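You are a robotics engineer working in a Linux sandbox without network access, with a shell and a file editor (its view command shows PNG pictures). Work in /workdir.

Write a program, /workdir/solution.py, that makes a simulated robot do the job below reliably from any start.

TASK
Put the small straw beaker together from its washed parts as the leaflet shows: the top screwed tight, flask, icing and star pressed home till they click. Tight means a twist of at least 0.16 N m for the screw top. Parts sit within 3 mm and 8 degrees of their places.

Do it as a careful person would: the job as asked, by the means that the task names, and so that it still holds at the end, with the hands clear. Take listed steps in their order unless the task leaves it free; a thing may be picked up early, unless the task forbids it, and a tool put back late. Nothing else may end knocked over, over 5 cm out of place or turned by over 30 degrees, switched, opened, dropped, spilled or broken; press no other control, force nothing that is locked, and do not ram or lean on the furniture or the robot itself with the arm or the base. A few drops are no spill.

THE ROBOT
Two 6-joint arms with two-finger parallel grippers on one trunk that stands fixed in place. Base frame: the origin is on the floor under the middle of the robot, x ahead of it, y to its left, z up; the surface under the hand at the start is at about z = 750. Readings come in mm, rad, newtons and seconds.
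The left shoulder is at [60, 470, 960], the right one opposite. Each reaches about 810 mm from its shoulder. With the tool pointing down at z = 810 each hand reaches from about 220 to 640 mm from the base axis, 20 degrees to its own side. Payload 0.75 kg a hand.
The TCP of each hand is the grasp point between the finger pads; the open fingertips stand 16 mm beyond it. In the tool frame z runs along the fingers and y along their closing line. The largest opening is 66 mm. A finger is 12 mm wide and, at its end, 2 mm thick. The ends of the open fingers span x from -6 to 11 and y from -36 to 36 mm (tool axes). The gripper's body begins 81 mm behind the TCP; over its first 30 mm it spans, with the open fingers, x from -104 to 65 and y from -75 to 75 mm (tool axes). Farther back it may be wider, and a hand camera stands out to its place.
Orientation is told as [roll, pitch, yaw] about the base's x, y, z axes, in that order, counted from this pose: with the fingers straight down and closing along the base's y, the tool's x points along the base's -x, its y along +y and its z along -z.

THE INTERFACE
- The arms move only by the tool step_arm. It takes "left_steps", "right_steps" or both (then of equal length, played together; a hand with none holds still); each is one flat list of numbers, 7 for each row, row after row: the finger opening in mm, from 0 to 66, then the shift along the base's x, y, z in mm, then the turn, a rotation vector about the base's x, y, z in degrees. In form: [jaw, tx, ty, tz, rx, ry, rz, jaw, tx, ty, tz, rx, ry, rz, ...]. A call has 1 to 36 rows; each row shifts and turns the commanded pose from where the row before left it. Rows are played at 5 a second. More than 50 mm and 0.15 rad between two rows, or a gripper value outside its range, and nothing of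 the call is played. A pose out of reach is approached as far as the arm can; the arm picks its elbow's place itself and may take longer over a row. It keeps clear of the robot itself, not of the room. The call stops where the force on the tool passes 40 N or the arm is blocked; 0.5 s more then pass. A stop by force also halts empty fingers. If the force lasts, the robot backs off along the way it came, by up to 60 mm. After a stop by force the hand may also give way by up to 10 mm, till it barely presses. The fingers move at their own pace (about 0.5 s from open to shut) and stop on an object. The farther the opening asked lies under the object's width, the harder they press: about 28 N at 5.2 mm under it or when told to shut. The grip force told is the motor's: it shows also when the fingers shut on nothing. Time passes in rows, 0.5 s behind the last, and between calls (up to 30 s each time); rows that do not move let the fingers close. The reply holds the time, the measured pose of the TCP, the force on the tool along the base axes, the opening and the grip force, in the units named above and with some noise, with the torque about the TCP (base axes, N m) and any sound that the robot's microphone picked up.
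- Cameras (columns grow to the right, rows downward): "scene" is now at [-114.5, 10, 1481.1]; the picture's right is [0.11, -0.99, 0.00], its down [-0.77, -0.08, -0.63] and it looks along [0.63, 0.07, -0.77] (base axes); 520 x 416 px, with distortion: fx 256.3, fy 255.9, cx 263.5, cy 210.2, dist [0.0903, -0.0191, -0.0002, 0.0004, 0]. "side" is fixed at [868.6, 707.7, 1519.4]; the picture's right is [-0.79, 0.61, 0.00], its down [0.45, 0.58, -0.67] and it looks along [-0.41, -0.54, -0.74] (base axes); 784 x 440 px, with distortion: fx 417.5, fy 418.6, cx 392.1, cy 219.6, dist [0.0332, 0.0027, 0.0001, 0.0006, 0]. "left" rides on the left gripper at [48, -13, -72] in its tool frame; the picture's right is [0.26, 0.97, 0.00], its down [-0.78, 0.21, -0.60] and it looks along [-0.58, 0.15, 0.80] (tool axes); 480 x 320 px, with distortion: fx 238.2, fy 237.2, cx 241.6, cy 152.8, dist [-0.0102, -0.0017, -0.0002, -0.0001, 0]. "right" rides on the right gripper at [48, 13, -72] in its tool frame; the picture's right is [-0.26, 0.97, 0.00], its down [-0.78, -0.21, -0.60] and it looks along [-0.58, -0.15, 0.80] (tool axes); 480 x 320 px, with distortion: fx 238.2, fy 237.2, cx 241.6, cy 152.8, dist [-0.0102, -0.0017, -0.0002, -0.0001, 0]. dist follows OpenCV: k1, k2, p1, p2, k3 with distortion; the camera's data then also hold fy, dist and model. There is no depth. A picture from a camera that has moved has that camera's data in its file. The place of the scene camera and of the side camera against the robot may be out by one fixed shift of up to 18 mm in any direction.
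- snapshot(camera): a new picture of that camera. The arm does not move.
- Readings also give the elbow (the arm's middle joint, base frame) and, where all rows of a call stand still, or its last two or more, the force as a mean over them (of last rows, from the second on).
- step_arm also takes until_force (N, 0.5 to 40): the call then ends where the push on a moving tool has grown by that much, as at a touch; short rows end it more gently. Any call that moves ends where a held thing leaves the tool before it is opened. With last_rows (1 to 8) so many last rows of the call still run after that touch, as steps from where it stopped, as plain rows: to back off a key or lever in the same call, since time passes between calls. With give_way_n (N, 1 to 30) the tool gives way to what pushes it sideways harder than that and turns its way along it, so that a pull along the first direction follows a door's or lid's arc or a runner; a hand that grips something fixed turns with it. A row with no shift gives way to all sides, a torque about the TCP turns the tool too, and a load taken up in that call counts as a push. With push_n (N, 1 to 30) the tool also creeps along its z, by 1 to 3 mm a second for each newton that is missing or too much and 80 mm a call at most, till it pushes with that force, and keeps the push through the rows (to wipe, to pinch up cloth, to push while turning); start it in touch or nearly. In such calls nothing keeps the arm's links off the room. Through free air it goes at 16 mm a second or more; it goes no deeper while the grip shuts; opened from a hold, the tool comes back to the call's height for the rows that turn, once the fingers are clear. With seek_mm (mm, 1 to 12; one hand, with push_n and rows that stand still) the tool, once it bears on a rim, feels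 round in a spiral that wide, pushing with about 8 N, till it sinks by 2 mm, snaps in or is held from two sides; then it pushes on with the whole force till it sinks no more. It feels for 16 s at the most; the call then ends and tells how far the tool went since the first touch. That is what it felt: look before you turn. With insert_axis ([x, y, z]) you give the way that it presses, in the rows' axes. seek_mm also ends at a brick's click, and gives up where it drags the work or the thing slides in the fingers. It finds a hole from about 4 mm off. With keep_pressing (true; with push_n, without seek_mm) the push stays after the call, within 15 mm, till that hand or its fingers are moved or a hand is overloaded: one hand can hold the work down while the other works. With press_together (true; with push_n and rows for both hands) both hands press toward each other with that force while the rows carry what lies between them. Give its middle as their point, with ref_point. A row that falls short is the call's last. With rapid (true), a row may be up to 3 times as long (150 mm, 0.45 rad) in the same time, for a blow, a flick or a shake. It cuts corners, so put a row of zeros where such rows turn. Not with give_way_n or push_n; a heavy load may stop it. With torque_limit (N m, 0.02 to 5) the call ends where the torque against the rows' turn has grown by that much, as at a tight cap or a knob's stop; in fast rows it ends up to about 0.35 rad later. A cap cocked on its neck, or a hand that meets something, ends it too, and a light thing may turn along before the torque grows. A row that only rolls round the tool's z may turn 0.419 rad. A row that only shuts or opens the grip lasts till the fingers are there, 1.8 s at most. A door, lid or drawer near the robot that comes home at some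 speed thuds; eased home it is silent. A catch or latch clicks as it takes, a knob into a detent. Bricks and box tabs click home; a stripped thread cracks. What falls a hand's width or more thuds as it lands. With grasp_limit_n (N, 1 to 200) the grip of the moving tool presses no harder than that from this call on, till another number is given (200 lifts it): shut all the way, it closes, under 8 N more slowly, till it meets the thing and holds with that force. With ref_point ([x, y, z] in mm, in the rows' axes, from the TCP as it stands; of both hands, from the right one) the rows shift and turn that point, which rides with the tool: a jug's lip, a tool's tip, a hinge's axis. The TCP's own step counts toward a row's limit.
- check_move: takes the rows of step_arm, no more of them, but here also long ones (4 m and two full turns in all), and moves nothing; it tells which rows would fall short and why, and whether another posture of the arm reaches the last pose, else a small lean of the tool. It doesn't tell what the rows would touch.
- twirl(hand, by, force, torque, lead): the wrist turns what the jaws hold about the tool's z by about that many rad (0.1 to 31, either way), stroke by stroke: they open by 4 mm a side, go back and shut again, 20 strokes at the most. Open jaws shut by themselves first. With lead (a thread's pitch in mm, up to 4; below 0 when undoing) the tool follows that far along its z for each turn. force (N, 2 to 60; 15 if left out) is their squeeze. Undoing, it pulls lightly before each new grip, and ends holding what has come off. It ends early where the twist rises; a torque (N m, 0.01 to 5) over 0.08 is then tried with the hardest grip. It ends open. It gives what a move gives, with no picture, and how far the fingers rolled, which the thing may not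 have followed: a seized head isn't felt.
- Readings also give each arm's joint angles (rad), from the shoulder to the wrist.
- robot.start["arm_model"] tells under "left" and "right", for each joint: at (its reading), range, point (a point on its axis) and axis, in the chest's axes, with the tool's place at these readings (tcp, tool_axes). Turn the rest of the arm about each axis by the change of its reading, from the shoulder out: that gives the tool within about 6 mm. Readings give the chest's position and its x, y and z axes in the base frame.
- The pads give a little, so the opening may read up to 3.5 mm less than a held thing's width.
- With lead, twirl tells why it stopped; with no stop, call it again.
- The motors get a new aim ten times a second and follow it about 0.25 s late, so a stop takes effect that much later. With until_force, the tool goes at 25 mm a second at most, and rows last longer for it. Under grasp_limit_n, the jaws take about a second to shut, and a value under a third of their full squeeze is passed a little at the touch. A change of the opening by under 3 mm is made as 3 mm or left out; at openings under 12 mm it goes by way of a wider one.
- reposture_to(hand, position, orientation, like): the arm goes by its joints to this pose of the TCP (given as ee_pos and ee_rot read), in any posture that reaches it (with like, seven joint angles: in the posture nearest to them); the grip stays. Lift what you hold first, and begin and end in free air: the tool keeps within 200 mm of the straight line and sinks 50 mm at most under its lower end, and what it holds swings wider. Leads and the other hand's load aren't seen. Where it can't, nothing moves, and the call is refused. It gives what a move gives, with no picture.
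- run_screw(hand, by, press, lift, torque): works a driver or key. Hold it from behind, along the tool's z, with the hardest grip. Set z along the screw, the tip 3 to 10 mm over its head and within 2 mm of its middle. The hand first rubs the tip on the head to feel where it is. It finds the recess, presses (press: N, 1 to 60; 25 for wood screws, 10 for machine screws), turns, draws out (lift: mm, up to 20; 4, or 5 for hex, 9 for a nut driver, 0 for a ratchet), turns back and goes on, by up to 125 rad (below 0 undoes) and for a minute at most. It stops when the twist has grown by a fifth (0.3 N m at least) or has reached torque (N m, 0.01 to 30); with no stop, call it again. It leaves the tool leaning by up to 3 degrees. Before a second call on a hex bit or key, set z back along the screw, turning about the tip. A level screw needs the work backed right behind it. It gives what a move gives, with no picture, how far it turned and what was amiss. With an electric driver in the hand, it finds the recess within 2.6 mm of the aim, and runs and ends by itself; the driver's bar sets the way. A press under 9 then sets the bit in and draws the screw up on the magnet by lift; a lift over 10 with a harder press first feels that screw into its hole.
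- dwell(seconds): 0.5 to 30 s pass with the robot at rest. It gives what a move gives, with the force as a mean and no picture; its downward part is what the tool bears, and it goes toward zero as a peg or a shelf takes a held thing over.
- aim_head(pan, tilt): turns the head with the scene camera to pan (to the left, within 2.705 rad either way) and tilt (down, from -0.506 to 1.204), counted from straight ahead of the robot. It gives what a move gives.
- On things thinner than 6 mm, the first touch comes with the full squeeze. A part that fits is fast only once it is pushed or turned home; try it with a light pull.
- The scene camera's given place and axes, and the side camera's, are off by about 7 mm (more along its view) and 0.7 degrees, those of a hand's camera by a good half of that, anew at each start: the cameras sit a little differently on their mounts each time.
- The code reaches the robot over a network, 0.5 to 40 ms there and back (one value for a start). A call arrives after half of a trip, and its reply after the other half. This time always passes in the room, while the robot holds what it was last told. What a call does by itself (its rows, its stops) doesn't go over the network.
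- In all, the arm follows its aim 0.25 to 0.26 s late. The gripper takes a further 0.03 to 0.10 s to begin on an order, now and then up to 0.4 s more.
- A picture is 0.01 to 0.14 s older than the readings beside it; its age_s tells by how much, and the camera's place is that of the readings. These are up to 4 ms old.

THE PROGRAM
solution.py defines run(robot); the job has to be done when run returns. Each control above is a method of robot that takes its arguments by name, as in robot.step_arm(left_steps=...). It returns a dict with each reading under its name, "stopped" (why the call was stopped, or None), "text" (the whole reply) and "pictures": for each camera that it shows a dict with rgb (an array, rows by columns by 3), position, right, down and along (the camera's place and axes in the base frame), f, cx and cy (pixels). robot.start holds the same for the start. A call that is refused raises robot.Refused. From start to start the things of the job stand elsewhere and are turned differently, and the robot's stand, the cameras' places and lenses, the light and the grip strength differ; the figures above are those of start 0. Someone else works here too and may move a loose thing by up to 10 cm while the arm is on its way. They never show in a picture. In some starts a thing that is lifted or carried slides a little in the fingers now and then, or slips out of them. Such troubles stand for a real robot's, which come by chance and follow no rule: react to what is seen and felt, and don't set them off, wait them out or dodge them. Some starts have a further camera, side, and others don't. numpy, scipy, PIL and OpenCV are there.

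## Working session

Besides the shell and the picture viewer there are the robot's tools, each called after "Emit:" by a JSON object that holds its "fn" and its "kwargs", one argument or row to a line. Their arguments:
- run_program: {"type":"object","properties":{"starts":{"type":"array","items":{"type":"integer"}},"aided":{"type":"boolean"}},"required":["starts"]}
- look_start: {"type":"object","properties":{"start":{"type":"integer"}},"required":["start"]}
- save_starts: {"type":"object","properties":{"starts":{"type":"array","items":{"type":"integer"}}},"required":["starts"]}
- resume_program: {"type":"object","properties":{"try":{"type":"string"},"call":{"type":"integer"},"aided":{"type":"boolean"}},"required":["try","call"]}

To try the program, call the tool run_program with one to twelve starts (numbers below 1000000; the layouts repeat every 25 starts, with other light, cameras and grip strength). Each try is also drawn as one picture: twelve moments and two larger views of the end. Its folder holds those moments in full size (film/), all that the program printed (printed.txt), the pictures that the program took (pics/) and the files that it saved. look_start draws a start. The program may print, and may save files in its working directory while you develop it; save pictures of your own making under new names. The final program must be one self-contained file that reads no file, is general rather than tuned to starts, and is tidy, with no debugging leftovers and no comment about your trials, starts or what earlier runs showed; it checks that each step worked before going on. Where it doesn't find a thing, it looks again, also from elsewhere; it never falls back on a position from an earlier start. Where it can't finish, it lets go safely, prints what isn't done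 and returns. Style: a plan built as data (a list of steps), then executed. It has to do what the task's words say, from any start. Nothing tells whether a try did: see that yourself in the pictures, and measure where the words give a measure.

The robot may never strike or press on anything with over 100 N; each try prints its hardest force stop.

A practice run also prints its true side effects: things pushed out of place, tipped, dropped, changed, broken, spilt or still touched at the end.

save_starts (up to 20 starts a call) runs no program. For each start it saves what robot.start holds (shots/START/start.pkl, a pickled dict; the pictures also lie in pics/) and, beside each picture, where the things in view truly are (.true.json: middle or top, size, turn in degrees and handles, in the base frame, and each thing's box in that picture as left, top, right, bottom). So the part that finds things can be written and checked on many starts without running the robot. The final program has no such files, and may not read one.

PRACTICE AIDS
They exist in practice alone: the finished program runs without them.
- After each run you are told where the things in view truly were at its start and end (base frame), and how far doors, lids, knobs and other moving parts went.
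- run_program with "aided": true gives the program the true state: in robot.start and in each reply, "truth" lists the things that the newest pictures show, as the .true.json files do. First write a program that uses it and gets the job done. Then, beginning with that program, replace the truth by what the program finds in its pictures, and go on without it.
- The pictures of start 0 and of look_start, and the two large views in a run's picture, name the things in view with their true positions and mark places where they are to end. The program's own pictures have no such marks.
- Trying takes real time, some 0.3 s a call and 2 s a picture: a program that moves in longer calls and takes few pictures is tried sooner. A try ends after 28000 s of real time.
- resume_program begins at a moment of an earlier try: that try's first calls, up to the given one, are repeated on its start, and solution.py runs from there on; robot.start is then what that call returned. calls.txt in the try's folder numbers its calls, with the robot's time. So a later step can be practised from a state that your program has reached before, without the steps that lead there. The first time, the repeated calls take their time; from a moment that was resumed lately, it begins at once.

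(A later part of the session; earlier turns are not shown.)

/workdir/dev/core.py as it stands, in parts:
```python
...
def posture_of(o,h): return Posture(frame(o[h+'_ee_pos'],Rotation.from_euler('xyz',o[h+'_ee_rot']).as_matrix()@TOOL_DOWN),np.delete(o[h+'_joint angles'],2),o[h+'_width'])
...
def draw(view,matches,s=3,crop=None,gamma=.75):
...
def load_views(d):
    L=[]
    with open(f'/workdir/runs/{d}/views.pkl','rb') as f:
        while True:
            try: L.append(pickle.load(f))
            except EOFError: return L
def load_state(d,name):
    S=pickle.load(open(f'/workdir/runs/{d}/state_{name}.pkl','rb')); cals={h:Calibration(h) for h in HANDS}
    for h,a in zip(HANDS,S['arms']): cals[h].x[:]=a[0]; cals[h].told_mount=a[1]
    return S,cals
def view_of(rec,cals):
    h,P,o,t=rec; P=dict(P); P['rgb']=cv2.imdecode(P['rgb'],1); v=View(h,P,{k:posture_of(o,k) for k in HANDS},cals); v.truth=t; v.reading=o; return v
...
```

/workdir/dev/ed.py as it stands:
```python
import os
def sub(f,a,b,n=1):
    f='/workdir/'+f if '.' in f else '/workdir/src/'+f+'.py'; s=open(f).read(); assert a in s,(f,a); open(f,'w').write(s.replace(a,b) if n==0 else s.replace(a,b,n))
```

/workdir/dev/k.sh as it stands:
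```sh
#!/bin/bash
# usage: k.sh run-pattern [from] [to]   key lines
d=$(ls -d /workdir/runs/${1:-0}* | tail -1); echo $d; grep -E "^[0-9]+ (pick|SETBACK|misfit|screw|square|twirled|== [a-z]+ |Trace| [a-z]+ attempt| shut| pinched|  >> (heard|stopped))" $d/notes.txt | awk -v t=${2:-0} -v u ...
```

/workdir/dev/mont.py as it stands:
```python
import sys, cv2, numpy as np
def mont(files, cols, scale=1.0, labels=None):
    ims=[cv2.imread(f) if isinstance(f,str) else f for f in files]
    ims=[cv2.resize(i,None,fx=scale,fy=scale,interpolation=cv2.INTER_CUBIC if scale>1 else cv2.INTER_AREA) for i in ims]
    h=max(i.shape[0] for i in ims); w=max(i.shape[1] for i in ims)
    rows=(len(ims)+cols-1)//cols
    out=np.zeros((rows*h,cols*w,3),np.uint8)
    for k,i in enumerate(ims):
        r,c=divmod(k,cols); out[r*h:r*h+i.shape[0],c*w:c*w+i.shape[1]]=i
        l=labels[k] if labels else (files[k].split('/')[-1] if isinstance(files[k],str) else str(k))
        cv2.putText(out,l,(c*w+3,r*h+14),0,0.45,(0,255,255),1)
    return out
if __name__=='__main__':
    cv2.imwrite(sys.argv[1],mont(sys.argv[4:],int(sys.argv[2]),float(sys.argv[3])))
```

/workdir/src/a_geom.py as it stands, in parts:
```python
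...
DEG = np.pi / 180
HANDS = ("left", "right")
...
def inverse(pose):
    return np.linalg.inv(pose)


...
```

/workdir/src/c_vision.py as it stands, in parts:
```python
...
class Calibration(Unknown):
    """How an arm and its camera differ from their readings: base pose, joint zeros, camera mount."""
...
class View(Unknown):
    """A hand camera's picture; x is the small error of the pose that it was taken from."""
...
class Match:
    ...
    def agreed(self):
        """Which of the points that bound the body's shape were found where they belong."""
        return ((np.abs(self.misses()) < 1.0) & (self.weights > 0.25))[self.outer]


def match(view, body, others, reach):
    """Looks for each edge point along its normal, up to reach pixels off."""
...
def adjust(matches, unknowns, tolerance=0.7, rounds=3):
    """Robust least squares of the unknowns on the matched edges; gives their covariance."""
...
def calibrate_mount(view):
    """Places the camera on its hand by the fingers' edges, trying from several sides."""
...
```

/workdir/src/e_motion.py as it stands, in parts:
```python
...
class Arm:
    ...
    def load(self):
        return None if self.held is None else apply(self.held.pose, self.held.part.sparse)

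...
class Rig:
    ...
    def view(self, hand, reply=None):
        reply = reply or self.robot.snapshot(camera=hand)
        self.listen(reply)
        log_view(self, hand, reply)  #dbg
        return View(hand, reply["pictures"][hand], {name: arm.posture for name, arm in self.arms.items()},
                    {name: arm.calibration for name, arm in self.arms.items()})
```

```bash
cd /workdir; dev/k.sh 054_start220 | cut -c1-500 | tail -9; awk '/== band/{f=1} f' runs/054_start220/notes.txt | grep -v parts | cut -c1-190 | head -50
```

```text
340 == band call 216 real 617 | 340 pick band left cost 1.0 lean 0 open 27 | shut 0.0
354 SETBACK band: the fingers missed | 361 pick band left cost 1.0 lean 0 open 27 | shut 0.0
373 SETBACK band: the fingers missed | 381 pick band left cost 1.0 lean 0 open 27 | shut 0.0
392 SETBACK band: the fingers missed | 399 pick band left cost 1.0 lean 0 open 27 | shut 0.0
412 SETBACK band: the fingers missed | 420 pick band left cost 1.0 lean 0 open 27 | shut 0.0
432 SETBACK band: the fingers missed | 441 pick band left cost 1.0 lean 0 open 27 | shut 0.0
452 SETBACK band: the fingers missed | 459 pick band left cost 1.0 lean 0 open 27 | shut 0.0
471 SETBACK band: the fingers missed
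471 == end call 360 real 723
340 == band call 216 cpu 122 real 617
340 pick band left cost 1.0 direct True lean 0 open 27 tool z [-0. -0. -1.] q [-14.  12. 132.   1.  38. -21.]
344   m045 0.96 band at [350.9 515.4 750.1] tilt 0.3 d [ 3.3 -0.6 -0.5] [ 0.1  0.2 -0.6] sq 0.00 true-est [-5.  -3.4  0.1] tilt 0
344    glide ahead 45.2 off [ 2.3 -0.3 -0. ] twist 0.0 push 0.8
346    glide ahead 25.9 off [ 1.9 -0.6 -0. ] twist 0.7 push 1.8
346    glide ahead 9.2 off [ 0.8 -0.9 -0. ] twist 0.0 push 0.3
347    glide ahead 3.6 off [ 0.6 -0.2 -0. ] twist 0.0 push 1.6
348    glide ahead 1.4 off [-0.4  0.6  0. ] twist 0.0 push 1.8
348    glide ahead 1.2 off [-0.3  0.8  0. ] twist 0.0 push 0.7
349    glide ahead 0.3 off [-0.1  0.6  0. ] twist 0.0 push 1.3
349    glide ahead 17.3 off [-0.1  0.6  0. ] twist 0.0 push 1.3
350    glide ahead 10.9 off [-0.2  0.5  0. ] twist 0.0 push 1.4
351    glide ahead 5.1 off [-0.3  0.5  0. ] twist 0.0 push 0.6
351    glide ahead 1.6 off [-0.4  0.4  0. ] twist 0.0 push 1.0
352    glide ahead 0.3 off [-0.3  0.2  0. ] twist 0.0 push 1.1
354  shut 0.0 force 23.3 at (np.float64(-0.5592801466252051), array([ 0.7230839 ,  0.42109041, -0.00195044]))
354 SETBACK band: the fingers missed
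354 == setback229 call 229 cpu 124 real 629
355    glide ahead 22.0 off [ 0. -0. -0.] twist 0.0 push -0.2
356    glide ahead 12.8 off [-2.1 -0.8  0. ] twist 0.0 push 1.5
357    glide ahead 5.0 off [-1.4 -0.5  0. ] twist 0.0 push 1.9
357    glide ahead 1.1 off [-2.1 -0.9  0. ] twist 0.9 push 1.5
358    glide ahead -0.3 off [ 0.2 -0.4 -0. ] twist 0.0 push 2.3
361 pick band left cost 1.0 direct True lean 0 open 27 tool z [-0.  0. -1.] q [-13.  12. 131.   0.  39. -21.]
363   m046 0.96 band at [351.1 515.6 749.9] tilt 0.3 d [ 0.2  0.2 -0.2] [ 0.1 -0.  -0.3] sq 0.00 true-est [-5.2 -3.6  0.3] tilt 0
363    glide ahead 40.9 off [ 2.1 -0.7 -0. ] twist 0.0 push -1.8
364    glide ahead 20.3 off [ 2.2 -1.  -0. ] twist 0.0 push 1.5
365    glide ahead 7.8 off [ 0.9  0.3 -0. ] twist 0.0 push 0.8
366    glide ahead 2.4 off [ 0.3  0.2 -0. ] twist 0.0 push 1.9
367    glide ahead 0.3 off [ 0.4  0.2 -0. ] twist 0.0 push 1.6
367    glide ahead 17.3 off [ 0.4  0.2 -0. ] twist 0.0 push 1.6
367    glide ahead 12.0 off [-0.3  0.2  0. ] twist 0.0 push 1.7
368    glide ahead 6.0 off [-0.6 -0.1  0. ] twist 0.0 push 1.6
369    glide ahead 2.1 off [-0.8 -0.2  0. ] twist 0.0 push 0.9
369    glide ahead 1.0 off [-0.2  0.1  0. ] twist 0.0 push 1.1
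370    glide ahead 0.9 off [-0.1  0.2  0. ] twist 0.0 push 1.0
371    glide ahead -0.5 off [ 0.8  0.4 -0. ] twist 0.0 push 1.0
373  shut 0.0 force 16.9 at (np.float64(-1.6329895160299697), array([ 2.60349949,  1.08638662, -0.00491978]))
373 SETBACK band: the fingers missed
373 == setback250 call 250 cpu 125 real 644
374    glide ahead 22.0 off [ 0. -0. -0.] twist 0.0 push -1.3
375    glide ahead 12.0 off [-2.7  0.1  0. ] twist 0.0 push 2.8
376    glide ahead 3.9 off [-2.8 -0.2  0. ] twist 0.8 push 1.9
376    glide ahead 1.9 off [ 0.   0.2 -0. ] twist 0.0 push 1.4
377    glide ahead 1.5 off [ 0.8  0.3 -0. ] twist 0.0 push 1.5
378    glide ahead 0.1 off [ 0.4  0.3 -0. ] twist 0.0 push 1.9
381 pick band left cost 1.0 direct True lean 0 open 27 tool z [-0.  0. -1.] q [-13.  13. 131.   0.  38. -20.]
383   m047 0.97 band at [351.3 515.5 749.9] tilt 0.6 d [ 0.2 -0.2  0. ] [0.2 0.2 0.2] sq -0.00 true-est [-5.4 -3.4  0.3] tilt 0
383    glide ahead 41.3 off [ 2.   1.3 -0. ] twist 0.0 push -1.5
384    glide ahead 20.3 off [ 2.7  1.1 -0. ] twist 0.0 push 1.5
```

```bash
cd /workdir; for s in 221 228 227 230; do echo == $s; grep -B14 "fingers missed" runs/054_start$s/notes.txt | grep -E "pick| m[0-9]|shut|SETBACK" | cut -c1-200; done
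```

```text
== 221
224  shut 0.0 force 16.8 at (np.float64(-1.6995901142337027), array([-1.96805349, -0.53745905, -0.22003878]))
224 SETBACK band: the fingers missed
== 228
219  shut 0.0 force 5.1 at (np.float64(-1.6846368745480076), array([ 2.04984073, -1.04793203, -0.00254166]))
219 SETBACK band: the fingers missed
== 227
1033  shut 0.0 force 24.3 at (np.float64(0.07197660236009092), array([-1.49552598, -0.51484756, -0.007323  ]))
1033 SETBACK icing: the fingers missed
== 230
267   m035 0.92 collar at [ 618.6 -267.5  809.9] tilt 0.3 d [-2.  -0.3  1.1] [-0.5 -0.  -0.1] sq 0.00 true-est [-4.6  1.6 -1.7] tilt 0
279  shut 0.0 force 19.1 at (np.float64(-1.2710946182353215), array([ 0.76508181, -0.81308427, -0.00540194]))
279 SETBACK collar: the fingers missed
```

```bash
cd /workdir; for r in runs/054_* runs/047_*; do echo -n "$r: "; awk '/pick band/{f=1} f&&/ shut /{printf "%s/%s  ", $3,$5; f=0}' $r/notes.txt; echo; done; sed -n 222,232p runs/054_start220/calls.txt; python dev/mont.py view/a.png 2 0.8 runs/054_start220/m045_0_band.jpg runs/054_start220/m046_0_band.jpg; ls runs/054_start220/film
```

```text
runs/054_start218: 2.9/20.4  
runs/054_start220: 0.0/23.3  0.0/16.9  0.0/12.4  0.0/17.1  0.0/26.1  0.0/5.1  0.0/18.3  
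runs/054_start221: 0.0/16.8  2.5/20.1  
runs/054_start222: 2.6/18.2  
runs/054_start224: 2.0/17.0  
runs/054_start225: 2.9/20.2  
runs/054_start226: 2.7/20.3  
runs/054_start227: 2.2/19.6  
runs/054_start228: 0.0/5.1  2.8/16.4  
runs/054_start229: 2.7/19.9  
runs/054_start230: 3.0/20.6  
runs/054_start239: 2.7/20.3  
runs/047_start210: 2.4/20.2  
runs/047_start212: 2.2/17.2  
runs/047_start213: 2.8/20.5  
runs/047_start214: 2.3/16.8  
runs/047_start215: 2.7/19.6  
runs/047_start216: 2.5/20.0  
runs/047_start217: 2.2/20.0  
runs/047_start219: 2.3/20.1  
222 347.7 s step_arm
223 348.4 s step_arm
224 349.1 s step_arm
225 349.8 s step_arm
226 350.6 s step_arm
227 351.3 s step_arm
228 352.0 s step_arm
229 353.9 s step_arm
230 355.3 s step_arm
231 356.0 s step_arm
232 356.7 s step_arm
00_0s.png
01_19s.png
02_38s.png
03_89s.png
04_108s.png
05_158s.png
06_213s.png
07_256s.png
08_299s.png
09_351s.png
10_410s.png
11_478s.png
```

View /workdir/view/a.png

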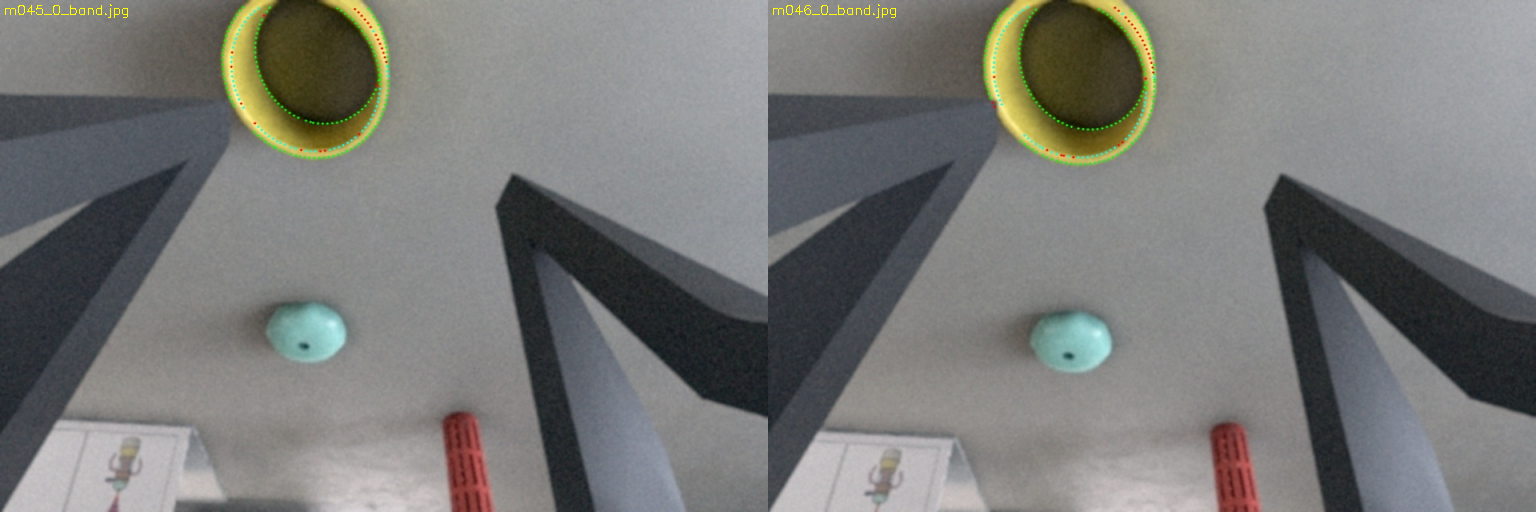

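```bash
cd /workdir; for s in 221 228 222 224 229; do echo == $s; awk '/== band/{f=1} /== collar/{f=0} f' runs/054_start$s/notes.txt | grep -E "pick|band at|shut|SETBACK" | head -7 | cut -c1-170; done; python - <<'EOF'
import pickle,numpy as np
np.set_printoptions(precision=2,suppress=True,linewidth=170)
for s in (220,221,228,222,224,229):
    S=pickle.load(open(f'runs/054_start{s}/state_band.pkl','rb')); x=S['arms'][0][0]; print(s,x[:3],np.degrees(x[3:6]),np.degrees(x[6:11]),x[11:14],np.degrees(x[14:]))
EOF
```

```text
== 221
206 pick band left cost 1.0 direct True lean 10 open 27 tool z [ 0.14  0.1  -0.98] q [-26.  32.  98.   1.  42.  13.]
212   m029 0.98 band at [502.4 653.3 749.8] tilt 0.7 d [ 1.  -0.5 -0.2] [-0.4 -0.5  0.1] sq -0.00 true-est [-6.3 -2.5  0.4] tilt 0
224  shut 0.0 force 16.8 at (np.float64(-1.6995901142337027), array([-1.96805349, -0.53745905, -0.22003878]))
224 SETBACK band: the fingers missed
231 pick band left cost 1.0 direct True lean 10 open 27 tool z [ 0.15  0.09 -0.98] q [-26.  32.  98.   2.  41.  12.]
234   m030 0.00 band at [502.7 653.7 749.8] tilt 0.7 d [0.3 0.4 0. ] [-0.   0.1 -0.5] sq 0.00 true-est [38.4 46.2  0.4] tilt 0
234 pick band left cost 1.0 direct True lean 10 open 27 tool z [ 0.13  0.12 -0.98] q [-29.  42.  80.   0.  50.  19.]
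== 228
203 pick band left cost 0.7 direct True lean 0 open 27 tool z [-0. -0. -1.] q [ 19.  20. 120.  -1.  41. -16.]
208   m028 0.97 band at [370.2 336.8 750.1] tilt 0.2 d [-0.1 -0.6  0.3] [ 0.1  0.1 -0.9] sq 0.00 true-est [-3.2 -0.8  0.1] tilt 0
219  shut 0.0 force 5.1 at (np.float64(-1.6846368745480076), array([ 2.04984073, -1.04793203, -0.00254166]))
219 SETBACK band: the fingers missed
226 pick band left cost 0.7 direct True lean 0 open 27 tool z [-0. -0. -1.] q [ 20.  20. 120.  -1.  41. -16.]
229   m029 0.01 band at [373.  337.8 750. ] tilt 0.2 d [ 2.8  1.  -0. ] [ 0.1  0.  -1.7] sq 0.00 true-est [ 61.  -30.9   0.2] tilt 0
229 pick band left cost 0.7 direct True lean 0 open 27 tool z [ 0. -0. -1.] q [ 20.  28. 106.  -1.  47.  10.]
== 222
263 pick band left cost 1.1 direct True lean 10 open 27 tool z [ 0.11 -0.14 -0.98] q [ 41.  31. 100.   2.  40.  -9.]
271   m034 0.97 band at [383.1 145.2 748.7] tilt 0.4 d [ 0.4 -0.1 -1. ] [-0.2 -0.2  1.6] sq -0.00 true-est [-3.  -0.3  1.5] tilt 0
284  shut 2.6 force 18.2 at (np.float64(-0.4904834898681338), array([-0.88390971,  0.65922736, -0.12170941]))
288   m035 0.98 band at [383.6 146.5 790. ] tilt 0.6 d [-0. -0.  0.] [-0.  -0.  -0.1] sq 0.00 true-est [-1.6 -0.4  1.2] tilt 1
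310   m038 0.95 band at [306.1 -57.8 903.8] tilt 0.3 d [0.1 0.2 0.3] [-0.4  0.   0.4] sq 0.00 true-est [-0.  -1.1  1.4] tilt 1
322  band attempt 0: 1.0 of 7.7 left; [0.  0.2 0. ]
329   m040 0.85 band at [305.7 -56.5 784.8] tilt 0.9 d [ 0.4  0.2 -1.6] [-0.3 -0.5  2.9] sq -0.00 true-est [-0.4 -1.5  0.4] tilt 0
== 224
197 pick band left cost 0.8 direct True lean 0 open 27 tool z [-0. -0. -1.] q [-35.  16. 128.   1.  36. -24.]
206   m028 0.97 band at [323.2 630.  750.9] tilt 0.4 d [-1.  -0.4  0.9] [ 0.   0.3 -0.9] sq -0.00 true-est [-0.3 -6.  -0.7] tilt 0
216  shut 2.0 force 17.0 at (np.float64(0.10500707063007075), array([-1.41278398, -0.16427299,  0.00595176]))
221   m029 0.97 band at [324.7 630.4 795.9] tilt 0.2 d [-0.  0.  0.] [ 0.   0.  -0.5] sq 0.00 true-est [-0.7 -5.5 -1.7] tilt 0
244   m032 0.98 band at [304.3  26.1 901.1] tilt 0.6 d [-0.1  0.   3. ] [-0.4  0.1  0.5] sq 0.00 true-est [-1.2 -4.9  0.1] tilt 1
257  band attempt 0: 2.8 of 7.7 left; [0.  0.3 0. ]
263   m034 0.74 band at [305.2  24.1 785.6] tilt 1.1 d [ 0.5  0.7 -3.8] [ 0.5 -0.8 -1.3] sq -0.00 true-est [-3.  -4.9 -0.4] tilt 0
== 229
189 pick band left cost 0.8 direct True lean 0 open 27 tool z [-0. -0. -1.] q [ 31.  12. 135.  -2.  35. -21.]
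195   m028 0.97 band at [277.8 313.6 750.1] tilt 0.2 d [ 0.7 -0.6  0.1] [0.  0.1 1.3] sq -0.00 true-est [-6.9 -3.6  0.1] tilt 0
205  shut 2.7 force 19.9 at (np.float64(-0.2489124741272614), array([ 0.88801239, -0.10340873, -0.00142398]))
208   m029 0.97 band at [276.  314.8 793.1] tilt 0.2 d [ 0.  0. -0.] [0.  0.  0.1] sq 0.00 true-est [-7.  -2.7 -0.9] tilt 0
226   m032 0.92 band at [298.2  27.8 902.4] tilt 0.4 d [-0.   0.1  0.1] [ 0.1 -0.  -0.3] sq 0.00 true-est [-8.3 -2.7 -1.2] tilt 1
234  band attempt 0: 4.1 of 7.7 left; [-0.4 -0.2  0. ]
241   m034 0.83 band at [299.3  26.5 790.6] tilt 1.0 d [-0.  -1.1  0.1] [ 0.7  0.6 -1. ] sq 0.00 true-est [-7.4 -3.3 -5.4] tilt 0
220 [ 0.93  1.02 -8.08] [0.24 0.19 0.48] [-0.07 -0.79 -0.2  -0.81  1.55] [2.85 4.42 3.18] [-0.68 -0.44  1.09]
221 [-1.68  0.45 -1.23] [ 0.17  0.24 -1.12] [-0.39 -0.5  -3.1  -0.99 -0.78] [ 0.9  -0.24 -4.62] [ 0.12 -0.03 -0.63]
228 [-1.31  3.97  2.63] [-0.13  0.07  0.31] [ 0.03 -0.25  1.4  -1.03 -1.65] [1.66 0.89 3.53] [ 0.58  0.06 -0.01]
222 [ 0.65  3.6  -1.01] [ 0.03 -0.05  0.15] [-0.44  0.08  1.09 -0.35 -3.91] [-0.56 -0.79  5.86] [-0.6   0.04  0.02]
224 [1.05 5.08 3.69] [ 0.08  0.41 -0.03] [-0.11 -0.41 -0.28  0.7  -1.9 ] [-0.02 -1.83  6.38] [ 0.15  0.29 -0.1 ]
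229 [-2.19  5.34  2.75] [-0.11  0.68  0.66] [-0.73 -0.08  1.77 -2.4   4.59] [-2.07  3.06 -3.58] [-0.13  0.35  0.16]
```

```bash
cd /workdir/dev; cat > t10.py <<'EOF'
from core import *
import core; core.note=lambda t:None
run='054_start220'; S,cals=load_state(run,'band'); L=load_views(run)
ims=[]
for i in (0,44,5):
    v=view_of(L[i],cals); M=[match(v,f,[],3) for f in v.fingers]; print(i,v.hand,[m.agreed().mean().round(2) for m in M],v.postures[v.hand].width); ims.append(draw(v,M,4,(240,160,400,200)))
cv2.imwrite('/workdir/view/a.png',np.vstack(ims[:2]))
for i in (0,44):
  v=view_of(L[i],cals); c=cals['left']; keep=c.x.copy()
  for start in itertools.product((-4,4),(-4,4),(-12,-6,0,6,12)):
    c.x[11:]=[*start,0,0,0]
    for reach in (12,8,4,2):
        M=[match(v,f,[],reach) for f in v.fingers]; adjust(M,[c],reach/3,2)
    print(i,start,np.concatenate([m.agreed() for m in M]).mean().round(2),c.x[11:14],np.degrees(c.x[14:]))
  c.x[:]=keep
EOF
python t10.py
```

```text
0 left [np.float64(0.17), np.float64(0.88)] 66.0
44 left [np.float64(0.29), np.float64(0.92)] 65.8
5 left [np.float64(0.23), np.float64(0.81)] 66.0
0 (-4, -4, -12) 0.39 [-3.29 -4.67 -7.91] [ 0.1  -0.12  0.24]
0 (-4, -4, -6) 0.46 [-3.14 -3.42 -8.02] [ 0.19 -0.12  0.13]
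0 (-4, -4, 0) 0.41 [-1.61 -1.71 -5.48] [-0.12 -0.23  0.43]
0 (-4, -4, 6) 0.36 [-2.85 -2.17  2.69] [ 0.37 -0.37  0.67]
0 (-4, -4, 12) 0.33 [-3.42 -1.43  5.06] [ 0.22 -0.17  0.03]
0 (-4, 4, -12) 0.48 [-1.54  2.56 -8.16] [-0.09 -0.26  0.47]
0 (-4, 4, -6) 0.52 [-1.5   4.36 -4.39] [-0.39 -0.74  1.7 ]
0 (-4, 4, 0) 0.53 [-3.96  3.86 -0.23] [-0.17 -0.11  0.33]
0 (-4, 4, 6) 0.44 [-3.06  4.48  2.56] [ 0.19 -0.01 -0.29]
0 (-4, 4, 12) 0.45 [-2.85  5.88  7.34] [-0.07 -0.31  0.36]
0 (4, -4, -12) 0.27 [ 2.21 -4.14 -6.56] [ 0.42  0.22 -0.16]
0 (4, -4, -6) 0.28 [ 3.1  -4.52 -3.26] [ 0.29  0.22 -0.25]
0 (4, -4, 0) 0.33 [ 3.   -3.45 -0.73] [0.36 0.29 0.03]
0 (4, -4, 6) 0.33 [ 2.87 -2.79  4.82] [ 0.41  0.18 -0.11]
0 (4, -4, 12) 0.38 [ 3.34 -2.94 10.9 ] [-0.1  -0.37  0.56]
0 (4, 4, -12) 0.35 [ 2.87  0.06 -2.8 ] [ 0.16  0.23 -0.32]
0 (4, 4, -6) 0.52 [1.39 0.91 3.42] [-0.14 -0.14  0.36]
0 (4, 4, 0) 0.45 [0.76 2.64 3.82] [-0.04  0.37 -0.21]
0 (4, 4, 6) 0.99 [ 3.97  4.06 11.66] [-0.16  0.15  0.06]
0 (4, 4, 12) 0.99 [ 4.07  4.09 11.7 ] [-0.12  0.1   0.05]
44 (-4, -4, -12) 0.41 [-2.76 -5.33 -6.22] [ 0.21 -0.24  0.13]
44 (-4, -4, -6) 0.33 [-2.6  -3.48 -4.77] [ 0.24  0.01 -0.21]
44 (-4, -4, 0) 0.39 [-1.81 -2.48 -5.46] [-0.27 -0.21  0.38]
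44 (-4, -4, 6) 0.33 [-2.89 -2.51  2.84] [ 0.08 -0.29  0.62]
44 (-4, -4, 12) 0.32 [-2.89 -1.91  5.3 ] [-0.1  -0.52 -0.2 ]
44 (-4, 4, -12) 0.36 [-1.36  2.42 -7.86] [-0.24 -0.32  0.41]
44 (-4, 4, -6) 0.46 [-1.07  3.54 -7.18] [-0.73 -0.12  0.7 ]
44 (-4, 4, 0) 0.46 [-3.    4.29 -0.69] [-0.2  -0.15  0.45]
44 (-4, 4, 6) 0.46 [-3.19  4.32  4.29] [ 0.37  0.09 -0.52]
44 (-4, 4, 12) 0.41 [-3.01  5.36  7.75] [-0.2  -0.16  0.07]
44 (4, -4, -12) 0.29 [ 2.25 -4.7  -6.12] [ 0.35  0.2  -0.31]
44 (4, -4, -6) 0.24 [ 3.37 -4.51 -2.65] [0.17 0.33 0.16]
44 (4, -4, 0) 0.23 [ 3.15 -4.51  1.82] [0.22 0.32 0.06]
44 (4, -4, 6) 0.24 [ 2.9  -3.02  3.29] [0.39 0.25 0.01]
44 (4, -4, 12) 0.38 [ 3.42 -2.82 10.9 ] [-0.2  -0.42  0.52]
44 (4, 4, -12) 0.3 [ 2.45  0.65 -1.63] [ 0.16  0.39 -0.3 ]
44 (4, 4, -6) 0.41 [1.12 0.73 2.98] [-0.32 -0.08  0.31]
44 (4, 4, 0) 0.44 [1.26 2.05 4.52] [-0.29  0.19 -0.06]
44 (4, 4, 6) 0.8 [2.38 5.41 7.53] [ 0.02  0.38 -0.31]
44 (4, 4, 12) 0.94 [ 3.77  4.04 11.83] [-0.11  0.28  0.08]
```

View /workdir/view/a.png

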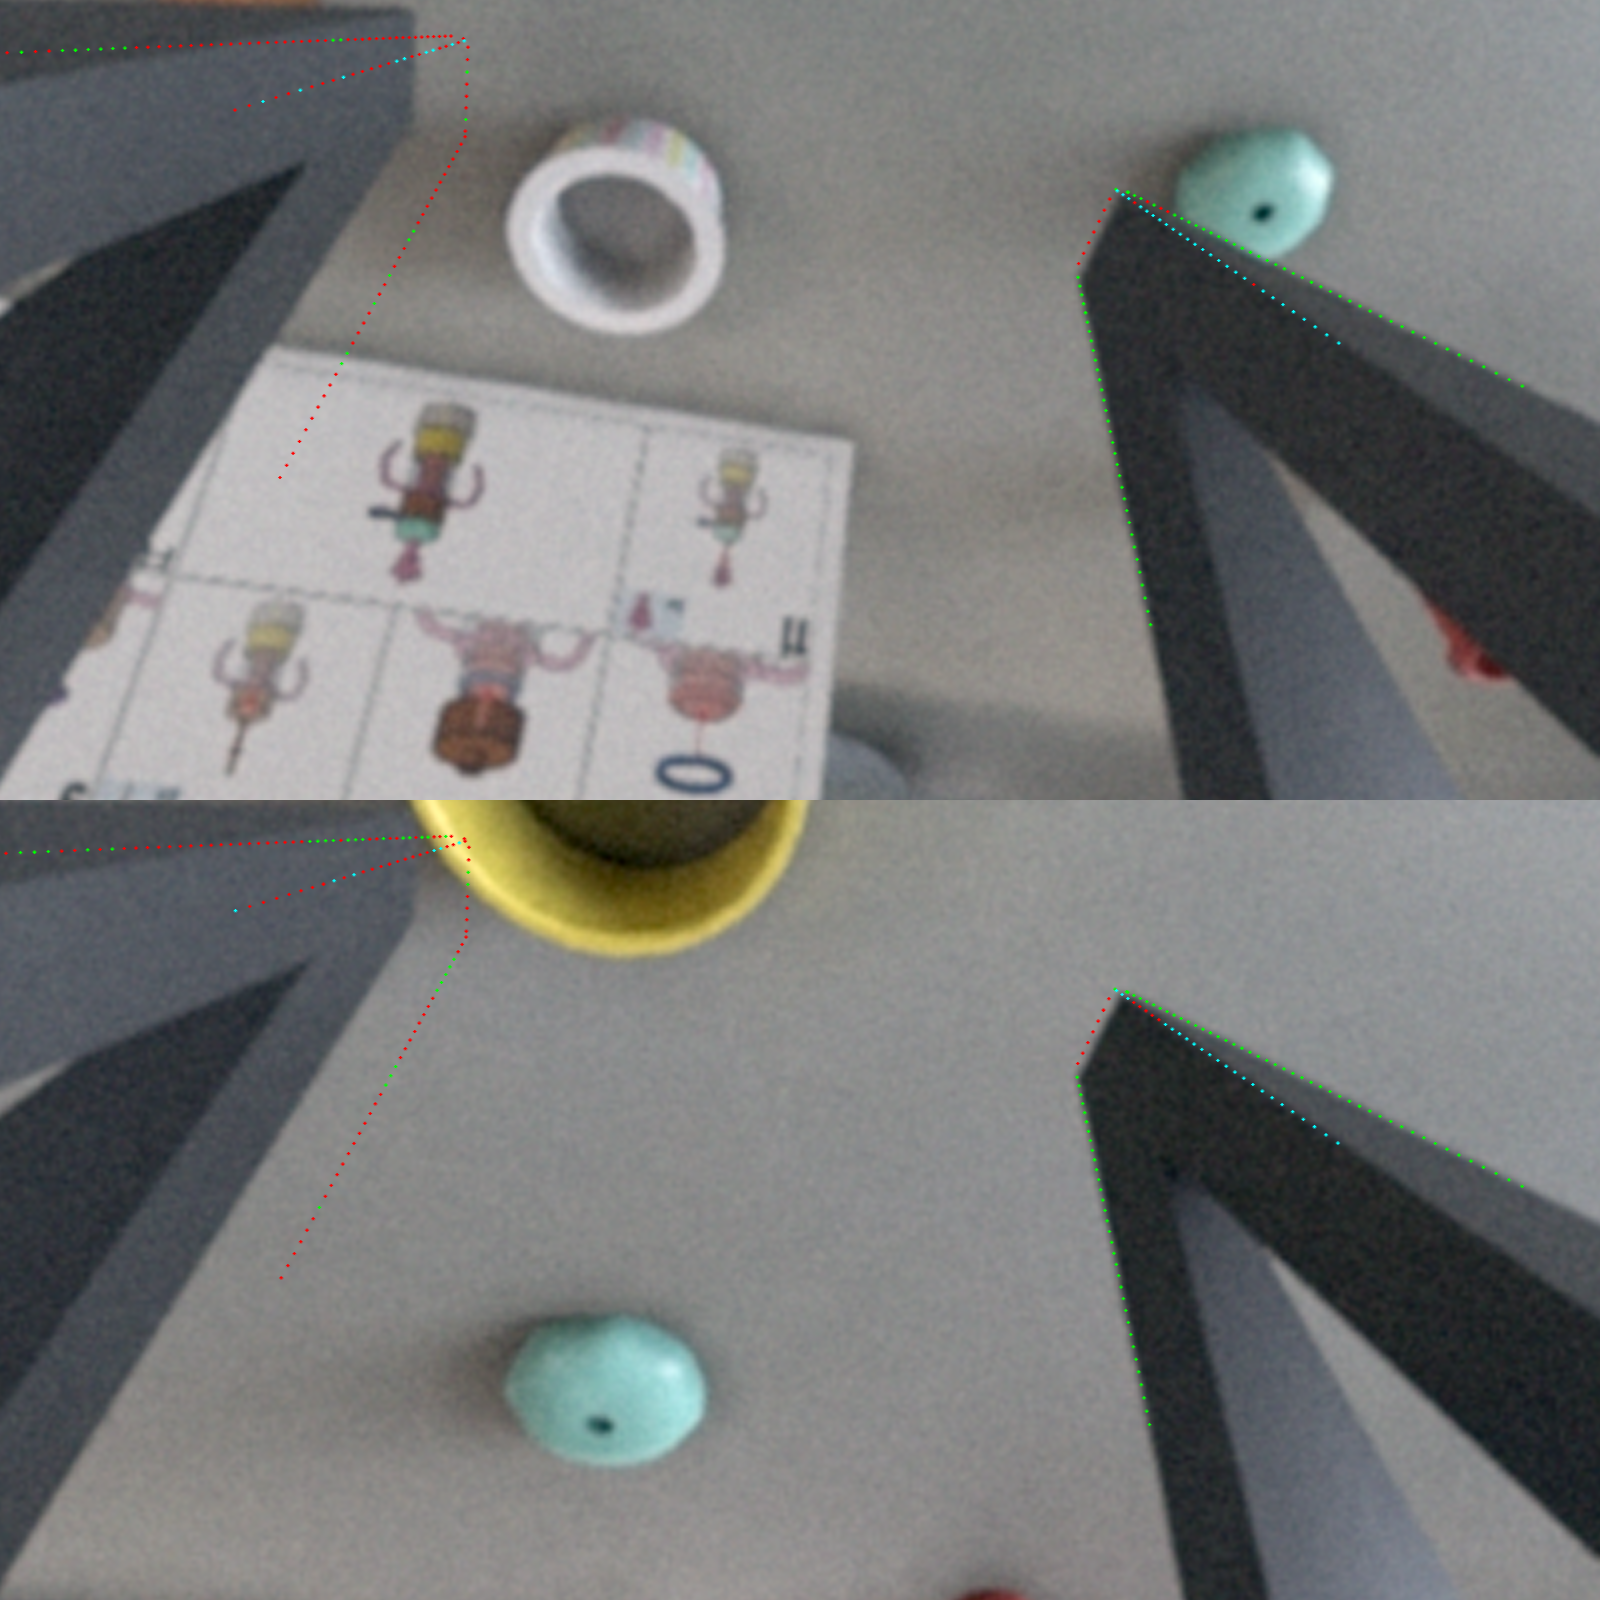

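```bash
cd /workdir/dev; ls ../shots | wc -l; cat > t11.py <<'EOF'
from core import *
import core,time,sys; core.note=lambda t:None
def cm(view):
    calibration, tried = view.calibrations[view.hand], []
    for start in sorted(itertools.product(range(-10,11,4),range(-10,11,4),range(-18,19,6)), key=lambda s: np.linalg.norm(np.multiply(s,[1,1,.6]))):
        calibration.x[11:] = [*start, 0, 0, 0]
        for reach in (12, 8, 4):
            matches = [match(view, finger, [], reach) for finger in view.fingers]
            adjust(matches, [calibration], reach / 3, 2)
        tried.append((np.concatenate([m.agreed() for m in matches]).mean(), list(calibration.x)))
        if tried[-1][0] > 0.95: break
    calibration.x[:] = max(tried)[1]; return max(tried)[0],len(tried)
R=[]
for f in sorted(glob.glob('/workdir/shots/*/start.pkl'))[int(sys.argv[1])::2]:
    o=pickle.load(open(f,'rb')); cals={h:Calibration(h) for h in HANDS}
    for h in HANDS:
        v=View(h,o['pictures'][h],{k:posture_of(o,k) for k in HANDS},cals); cals[h].told_mount=inverse(v.postures[h].pose)@v.told
        t=time.time(); a,n=cm(v); print(f.split('/')[-2],h,round(a,2),n,cals[h].x[11:14].round(1),np.degrees(cals[h].x[14:]).round(1),round(time.time()-t,1),flush=True)
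EOF
python t11.py 0 > /tmp/a.txt & python t11.py 1 > /tmp/b.txt; wait; cat /tmp/a.txt /tmp/b.txt | sort -k3,3n | awk 'NR<=16'; cat /tmp/a.txt /tmp/b.txt | tr -d '[]' | awk '{n++; for(i=5;i<=7;i++){s[i]+=$i*$i; if($i*$i>m[i])m[i]=$i*$i}} END{print n; for(i=5;i<=7;i++)print sqrt(s[i]/n), sqrt(m[i])}'
```

```text
25
6 left 0.96 2 [-1.2  1.1  4. ] [ 0.2 -0.7  0.5] 0.1
9 left 0.96 3 [3.2 0.8 1.2] [0.1 0.2 0. ] 0.2
2 left 0.97 1 [-0.5 -2.1  2. ] [ 0.3  0.  -0.4] 0.1
24 left 0.97 14 [-4.   0.5  6.7] [ 0.  -0.4 -0.2] 0.9
17 left 0.98 38 [ 0.1 -0.5 10.6] [-0.2 -0.   0.3] 2.3
18 left 0.98 2 [0.6 2.9 3.3] [-0.   0.4 -0.1] 0.1
7 right 0.98 3 [ 2.1 -0.5  2.1] [0.2 0.2 0.3] 0.2
0 left 0.99 1 [ 0.3 -2.1 -1.9] [0.2 0.4 0.4] 0.1
10 right 0.99 1 [ 0.1  0.  -0.4] [0.  0.2 0.2] 0.1
11 right 0.99 4 [4.1 2.5 2.3] [-0.   0.4  0.2] 0.3
13 left 0.99 1 [-3.  -1.   4.5] [0.3 0.1 0. ] 0.1
16 right 0.99 2 [-0.7 -0.4  7.6] [-0.4 -0.2 -0. ] 0.1
17 right 0.99 1 [-0.4 -5.3  0.5] [0.3 0.  0. ] 0.1
18 right 0.99 1 [-0.2 -0.1  2.2] [-0.1 -0.  -0. ] 0.1
2 right 0.99 1 [-1.6 -2.3  1.5] [ 0.1 -0.2  0.4] 0.1
21 right 0.99 3 [ 0.6 -3.3 -2.8] [0.3 0.  0.2] 0.2
50
2.16453 4.6
2.31819 5.3
4.77665 15.5
```

Emit:
{"fn": "save_starts", "kwargs": {
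  "starts": [300,301,302,303,304,305,306,307,308,309,310,311,312,313,314,315,316,317,318,319]
}}

```text
shots/300: start.pkl, pics/000_scene.true.json, pics/000_right.true.json, pics/000_left.true.json, pics/000_side.true.json
shots/301: start.pkl, pics/000_scene.true.json, pics/000_right.true.json, pics/000_left.true.json, pics/000_side.true.json
shots/302: start.pkl, pics/000_scene.true.json, pics/000_right.true.json, pics/000_left.true.json, pics/000_side.true.json
shots/303: start.pkl, pics/000_scene.true.json, pics/000_right.true.json, pics/000_left.true.json, pics/000_side.true.json
shots/304: start.pkl, pics/000_scene.true.json, pics/000_right.true.json, pics/000_left.true.json, pics/000_side.true.json
shots/305: start.pkl, pics/000_scene.true.json, pics/000_right.true.json, pics/000_left.true.json, pics/000_side.true.json
shots/306: start.pkl, pics/000_scene.true.json, pics/000_right.true.json, pics/000_left.true.json, pics/000_side.true.json
shots/307: start.pkl, pics/000_scene.true.json, pics/000_right.true.json, pics/000_left.true.json, pics/000_side.true.json
shots/308: start.pkl, pics/000_scene.true.json, pics/000_right.true.json, pics/000_left.true.json, pics/000_side.true.json
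shots/309: start.pkl, pics/000_scene.true.json, pics/000_right.true.json, pics/000_left.true.json, pics/000_side.true.json
shots/310: start.pkl, pics/000_scene.true.json, pics/000_right.true.json, pics/000_left.true.json, pics/000_side.true.json
shots/311: start.pkl, pics/000_scene.true.json, pics/000_right.true.json, pics/000_left.true.json, pics/000_side.true.json
shots/312: start.pkl, pics/000_scene.true.json, pics/000_right.true.json, pics/000_left.true.json, pics/000_side.true.json
shots/313: start.pkl, pics/000_scene.true.json, pics/000_right.true.json, pics/000_left.true.json, pics/000_side.true.json
shots/314: start.pkl, pics/000_scene.true.json, pics/000_right.true.json, pics/000_left.true.json, pics/000_side.true.json
shots/315: start.pkl, pics/000_scene.true.json, pics/000_right.true.json, pics/000_left.true.json, pics/000_side.true.json
shots/316: start.pkl, pics/000_scene.true.json, pics/000_right.true.json, pics/000_left.true.json, pics/000_side.true.json
shots/317: start.pkl, pics/000_scene.true.json, pics/000_right.true.json, pics/000_left.true.json, pics/000_side.true.json
shots/318: start.pkl, pics/000_scene.true.json, pics/000_right.true.json, pics/000_left.true.json, pics/000_side.true.json
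shots/319: start.pkl, pics/000_scene.true.json, pics/000_right.true.json, pics/000_left.true.json, pics/000_side.true.json
```

```bash
cd /workdir/dev; cat > e1.py <<'EOF'
from ed import sub
sub('c_vision', "3, 3, 3, 0.6 * DEG", "2.5, 2.5, 6, 0.6 * DEG")
sub('c_vision', '''    """Places the camera on its hand by the fingers' edges, trying from several sides."""
    calibration, tried = view.calibrations[view.hand], []
    for start in itertools.product((-4, 0, 4), repeat=3):
''', '''    """Places the camera on its hand by the fingers' edges, trying ever farther from where it is told to sit."""
    calibration, tried = view.calibrations[view.hand], []
    starts = itertools.product(range(-10, 11, 4), range(-10, 11, 4), range(-24, 25, 6))
    for start in sorted(starts, key=lambda start: np.linalg.norm(start / calibration.spread[11:14])):
''')
sub('c_vision', "if tried[-1][0] > 0.95:", "if tried[-1][0] > 0.93:")
EOF
python e1.py; python - <<'EOF'
s=open('t11.py').read()
a=s.index('def cm'); b=s.index('R=[]')
s=s[:a]+'''def cm(v):
    calibrate_mount(v); return np.concatenate([match(v,f,[],3).agreed() for f in v.fingers]).mean(),0
'''+s[b:]
open('t11.py','w').write(s)
EOF
python t11.py 0 > /tmp/a.txt & python t11.py 1 > /tmp/b.txt; wait; cat /tmp/a.txt /tmp/b.txt | sort -k3,3n | awk 'NR<=6'; cat /tmp/a.txt /tmp/b.txt | awk '{print $NF, $0}' | sort -n | tail -5;  cat /tmp/a.txt /tmp/b.txt | tr -d '[]' | awk '{n++; for(i=5;i<=7;i++){s[i]+=$i*$i; if($i*$i>m[i])m[i]=$i*$i}} END{print n; for(i=5;i<=7;i++)print sqrt(s[i]/n), sqrt(m[i])}'
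cat > t12.py <<'EOF'
from core import *
import core; core.note=lambda t:None
for d in sorted(glob.glob('/workdir/runs/054_*')+glob.glob('/workdir/runs/047_*')):
    run=os.path.basename(d); S,cals=load_state(run,'surveyed'); L=load_views(run)[:14]; out=[]
    for h in HANDS:
        V=[view_of(r,cals) for r in L if r[0]==h]; a=np.mean([np.concatenate([match(v,f,[],3).agreed() for f in v.fingers]).mean() for v in V]); old=cals[h].x[11:14].copy()
        calibrate_mount(V[0]); out.append(f"{a:.2f} {old.round(1)} {cals[h].x[11:14].round(1)}")
    print(run,*out)
EOF
python t12.py
```

```text
301 left 0.92 0 [-3.5 -1.2  0.1] [-0.   0.1  0.2] 20.2
313 right 0.93 0 [-0.5 -1.6  3.3] [-0.2  0.8 -0.7] 0.1
21 right 0.94 0 [-3.3 -5.   4.8] [ 0.3  0.9 -0.9] 0.1
314 left 0.94 0 [-4.  -3.  -6.8] [ 0.1 -0.1 -0.2] 0.8
4 right 0.94 0 [-1.3  0.6  4.9] [-0.3  1.1 -0.5] 0.1
312 left 0.95 0 [ 0.7  0.2 -1.3] [-0.1  0.1 -0.3] 0.1
1.4 24 left 0.97 0 [-4.   0.5  6.7] [ 0.  -0.4 -0.2] 1.4
1.4 305 right 1.0 0 [ 3.3 -0.5 17.1] [ 0.2  0.1 -0.2] 1.4
1.9 305 left 0.98 0 [ 4.8 -0.5  2.9] [ 0.1  0.5 -0.4] 1.9
2.2 314 right 1.0 0 [0.1 8.7 2.8] [ 0.3 -0.2  0.5] 2.2
20.2 301 left 0.92 0 [-3.5 -1.2  0.1] [-0.   0.1  0.2] 20.2
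90
2.20625 5.3
2.64997 8.7
4.8996 17.1
047_start210 0.99 [-0.8 -0.6 -1.9] [-0.9 -0.6 -1.8] 0.98 [2.7 5.8 2. ] [2.5 5.6 2. ]
047_start212 0.99 [0.2 0.1 3.4] [0.2 0.2 3.4] 0.95 [-1.1  2.7  2.5] [-0.8  2.6  2.6]
047_start213 0.98 [ 5.  -2.6 -1.1] [ 4.9 -2.7 -1.1] 0.96 [-1.1 -3.1 -1.6] [-0.9 -2.9 -1.5]
047_start214 0.99 [ 2.  -1.4  1.1] [ 2.  -1.3  1.1] 0.98 [ 0.7  0.7 -8.8] [ 1.1  0.9 -8.6]
047_start215 0.98 [-1.7  1.6 -0.9] [-1.7  1.6 -0.8] 0.96 [5.5 0.1 7.5] [5.  0.3 7.4]
047_start216 0.96 [1.3 0.3 2. ] [1.1 0.3 2. ] 0.92 [-0.4 -3.7 -6.4] [-0.2 -3.4 -6.3]
047_start217 1.00 [ 0.5 -3.7  6.4] [ 0.6 -3.6  6.4] 0.99 [ 5.1 -0.6  0.8] [ 4.9 -0.5  0.8]
047_start219 0.98 [-1.9 -0.3  1.8] [-2.  -0.4  1.8] 0.97 [-2.5  1.7 -3.8] [-2.6  1.7 -3.8]
054_start218 0.99 [-1.2  4.1  1.2] [-1.3  4.   1.2] 0.99 [ 3.2 -0.9  4.5] [ 2.9 -0.7  4.4]
054_start220 0.52 [2.9 4.4 3.2] [ 3.9  4.  11.7] 0.95 [ 6.5 -1.5  7.3] [ 5.8 -1.2  7.1]
054_start221 0.98 [ 0.9 -0.2 -4.6] [ 0.8 -0.2 -4.6] 0.97 [-2.2  1.5  3.3] [-1.6  1.4  3.4]
054_start222 0.99 [-0.6 -0.8  5.9] [-0.7 -0.6  5.9] 0.98 [-2.8 -2.   0.6] [-2.5 -1.7  0.5]
054_start224 0.99 [-0.  -1.8  6.4] [ 0.  -1.7  6.5] 0.99 [-1.2 -2.9 -3.1] [-1.2 -2.6 -3.1]
054_start225 0.99 [ 0.3  2.4 10.2] [ 0.   2.3 10.3] 0.98 [-1.2 -4.4  1. ] [-1.3 -4.   1. ]
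054_start226 0.99 [2.3 2.1 4.5] [1.9 2.  4.5] 0.98 [2.2 0.9 2.3] [1.7 1.1 2.2]
054_start227 0.96 [ 2.8 -1.7  4.8] [ 2.4 -1.8  4.9] 0.97 [ 1.  -1.5 -1.4] [ 0.8 -1.1 -1.5]
054_start228 0.97 [1.7 0.9 3.5] [1.6 0.8 3.6] 0.97 [0.7 0.5 3.3] [0.7 0.5 3.3]
054_start229 0.96 [-2.1  3.1 -3.6] [-1.6  3.1 -3.6] 0.91 [ 5.  -3.4  2.7] [ 4.7 -3.3  2.6]
054_start230 0.95 [ 2.7 -1.5 -4.9] [ 2.4 -1.6 -4.8] 0.91 [-3.3 -2.7  0.7] [-3.3 -2.3  0.7]
054_start239 1.00 [-2.  -1.3 -1.3] [-1.8 -1.3 -1.3] 0.98 [ 1.   3.2 10. ] [ 1.   3.3 10. ]
```

```bash
cd /workdir/dev; grep -h -E "^(21|4|313|301) " /tmp/a.txt /tmp/b.txt; cat > t13.py <<'EOF'
from core import *
import core; core.note=lambda t:None
ims=[]
for s,h in ((21,'right'),(301,'left')):
    o=pickle.load(open(f'/workdir/shots/{s}/start.pkl','rb')); cals={k:Calibration(k) for k in HANDS}
    for k in HANDS: cals[k].told_mount=np.eye(4)
    v=View(h,o['pictures'][h],{k:posture_of(o,k) for k in HANDS},cals); c=cals[h]; c.told_mount=inverse(v.postures[h].pose)@v.told
    if s==21: calibrate_mount(v)
    else: c.x[11:14]=-3.5,-1.2,.1
    for i in range(5):
        M=[match(v,f,[],3) for f in v.fingers]; print(s,np.concatenate([m.agreed() for m in M]).mean().round(2),c.x[11:14],np.degrees(c.x[14:])); 
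        if i==0: ims.append(draw(v,M,3,(240,160,400,200)))
        adjust(M,[c],1,2)
cv2.imwrite('/workdir/view/a.png',np.vstack(ims))
EOF
python t13.py
```

```text
21 left 1.0 0 [ 1.2 -0.8 -3. ] [ 0.3  0.1 -0. ] 0.1
21 right 0.94 0 [-3.3 -5.   4.8] [ 0.3  0.9 -0.9] 0.1
301 left 0.92 0 [-3.5 -1.2  0.1] [-0.   0.1  0.2] 20.2
301 right 1.0 0 [-2.1 -0.5 -3.8] [ 0.1 -0.   0.1] 0.1
313 left 0.97 0 [ 1.3 -5.8  7.7] [ 0.3 -0.   0.1] 0.2
313 right 0.93 0 [-0.5 -1.6  3.3] [-0.2  0.8 -0.7] 0.1
4 left 1.0 0 [3.3 5.3 8.3] [0.3 0.4 0.3] 1.2
4 right 0.94 0 [-1.3  0.6  4.9] [-0.3  1.1 -0.5] 0.1
21 0.94 [-3.25 -4.98  4.79] [ 0.3   0.91 -0.88]
21 0.94 [-3.68 -4.93  4.86] [ 0.34  1.16 -0.87]
21 0.93 [-3.71 -4.93  4.87] [ 0.34  1.18 -0.86]
21 0.93 [-3.71 -4.92  4.87] [ 0.34  1.19 -0.86]
21 0.93 [-3.71 -4.92  4.87] [ 0.35  1.19 -0.86]
301 0.9 [-3.5 -1.2  0.1] [0. 0. 0.]
301 0.91 [-3.58 -1.19  0.17] [-0.04  0.19  0.17]
301 0.92 [-3.53 -1.19  0.15] [-0.05  0.16  0.16]
301 0.92 [-3.54 -1.19  0.15] [-0.05  0.16  0.16]
301 0.92 [-3.53 -1.19  0.15] [-0.05  0.16  0.16]
```

```bash
cd /workdir/dev; cat > t13.py <<'EOF'
from core import *
import core; core.note=lambda t:None
ims=[]
for s,h,xs in ((21,'right',[(-3.3,-5,4.8,.3,.9,-.9),(.6,-3.3,-2.8,.3,0,.2),(-3,-5,5,0,0,0),(-2,-5,5,0,0,0)]),(4,'right',[(-1.3,.6,4.9,-.3,1.1,-.5),(0,.6,4.9,0,0,0),(1,.6,4.9,0,0,0)])):
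  for x in xs:
    o=pickle.load(open(f'/workdir/shots/{s}/start.pkl','rb')); cals={k:Calibration(k) for k in HANDS}
    for k in HANDS: cals[k].told_mount=np.eye(4)
    v=View(h,o['pictures'][h],{k:posture_of(o,k) for k in HANDS},cals); c=cals[h]; c.told_mount=inverse(v.postures[h].pose)@v.told
    c.x[11:14]=x[:3]; c.x[14:]=np.radians(x[3:])
    for i in range(4):
        M=[match(v,f,[],3) for f in v.fingers]; 
        if i in(0,3): print(s,np.concatenate([m.agreed() for m in M]).mean().round(2),c.x[11:14],np.degrees(c.x[14:])); 
        adjust(M,[c],1,2)
    ims.append(draw(v,M,3,(240,160,400,200)))
cv2.imwrite('/workdir/view/a.png',np.vstack([ims[0],ims[4]]))
EOF
python t13.py
```

```text
21 0.95 [-3.3 -5.   4.8] [ 0.3  0.9 -0.9]
21 0.93 [-3.72 -4.93  4.87] [ 0.34  1.19 -0.86]
21 0.98 [ 0.6 -3.3 -2.8] [0.3 0.  0.2]
21 0.99 [ 0.38 -3.26 -2.87] [0.28 0.13 0.25]
21 0.14 [-3. -5.  5.] [0. 0. 0.]
21 0.34 [-2.27 -4.67  5.12] [-0.05 -0.09 -0.32]
21 0.22 [-2. -5.  5.] [0. 0. 0.]
21 0.71 [-1.07 -4.39  4.04] [ 0.18 -0.07  0.17]
4 0.93 [-1.3  0.6  4.9] [-0.3  1.1 -0.5]
4 0.92 [-1.73  0.57  4.89] [-0.25  1.31 -0.45]
4 0.21 [0.  0.6 4.9] [0. 0. 0.]
4 0.93 [-1.67  0.59  4.87] [-0.25  1.27 -0.46]
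4 0.34 [1.  0.6 4.9] [0. 0. 0.]
4 0.92 [-1.72  0.57  4.89] [-0.25  1.31 -0.45]
```

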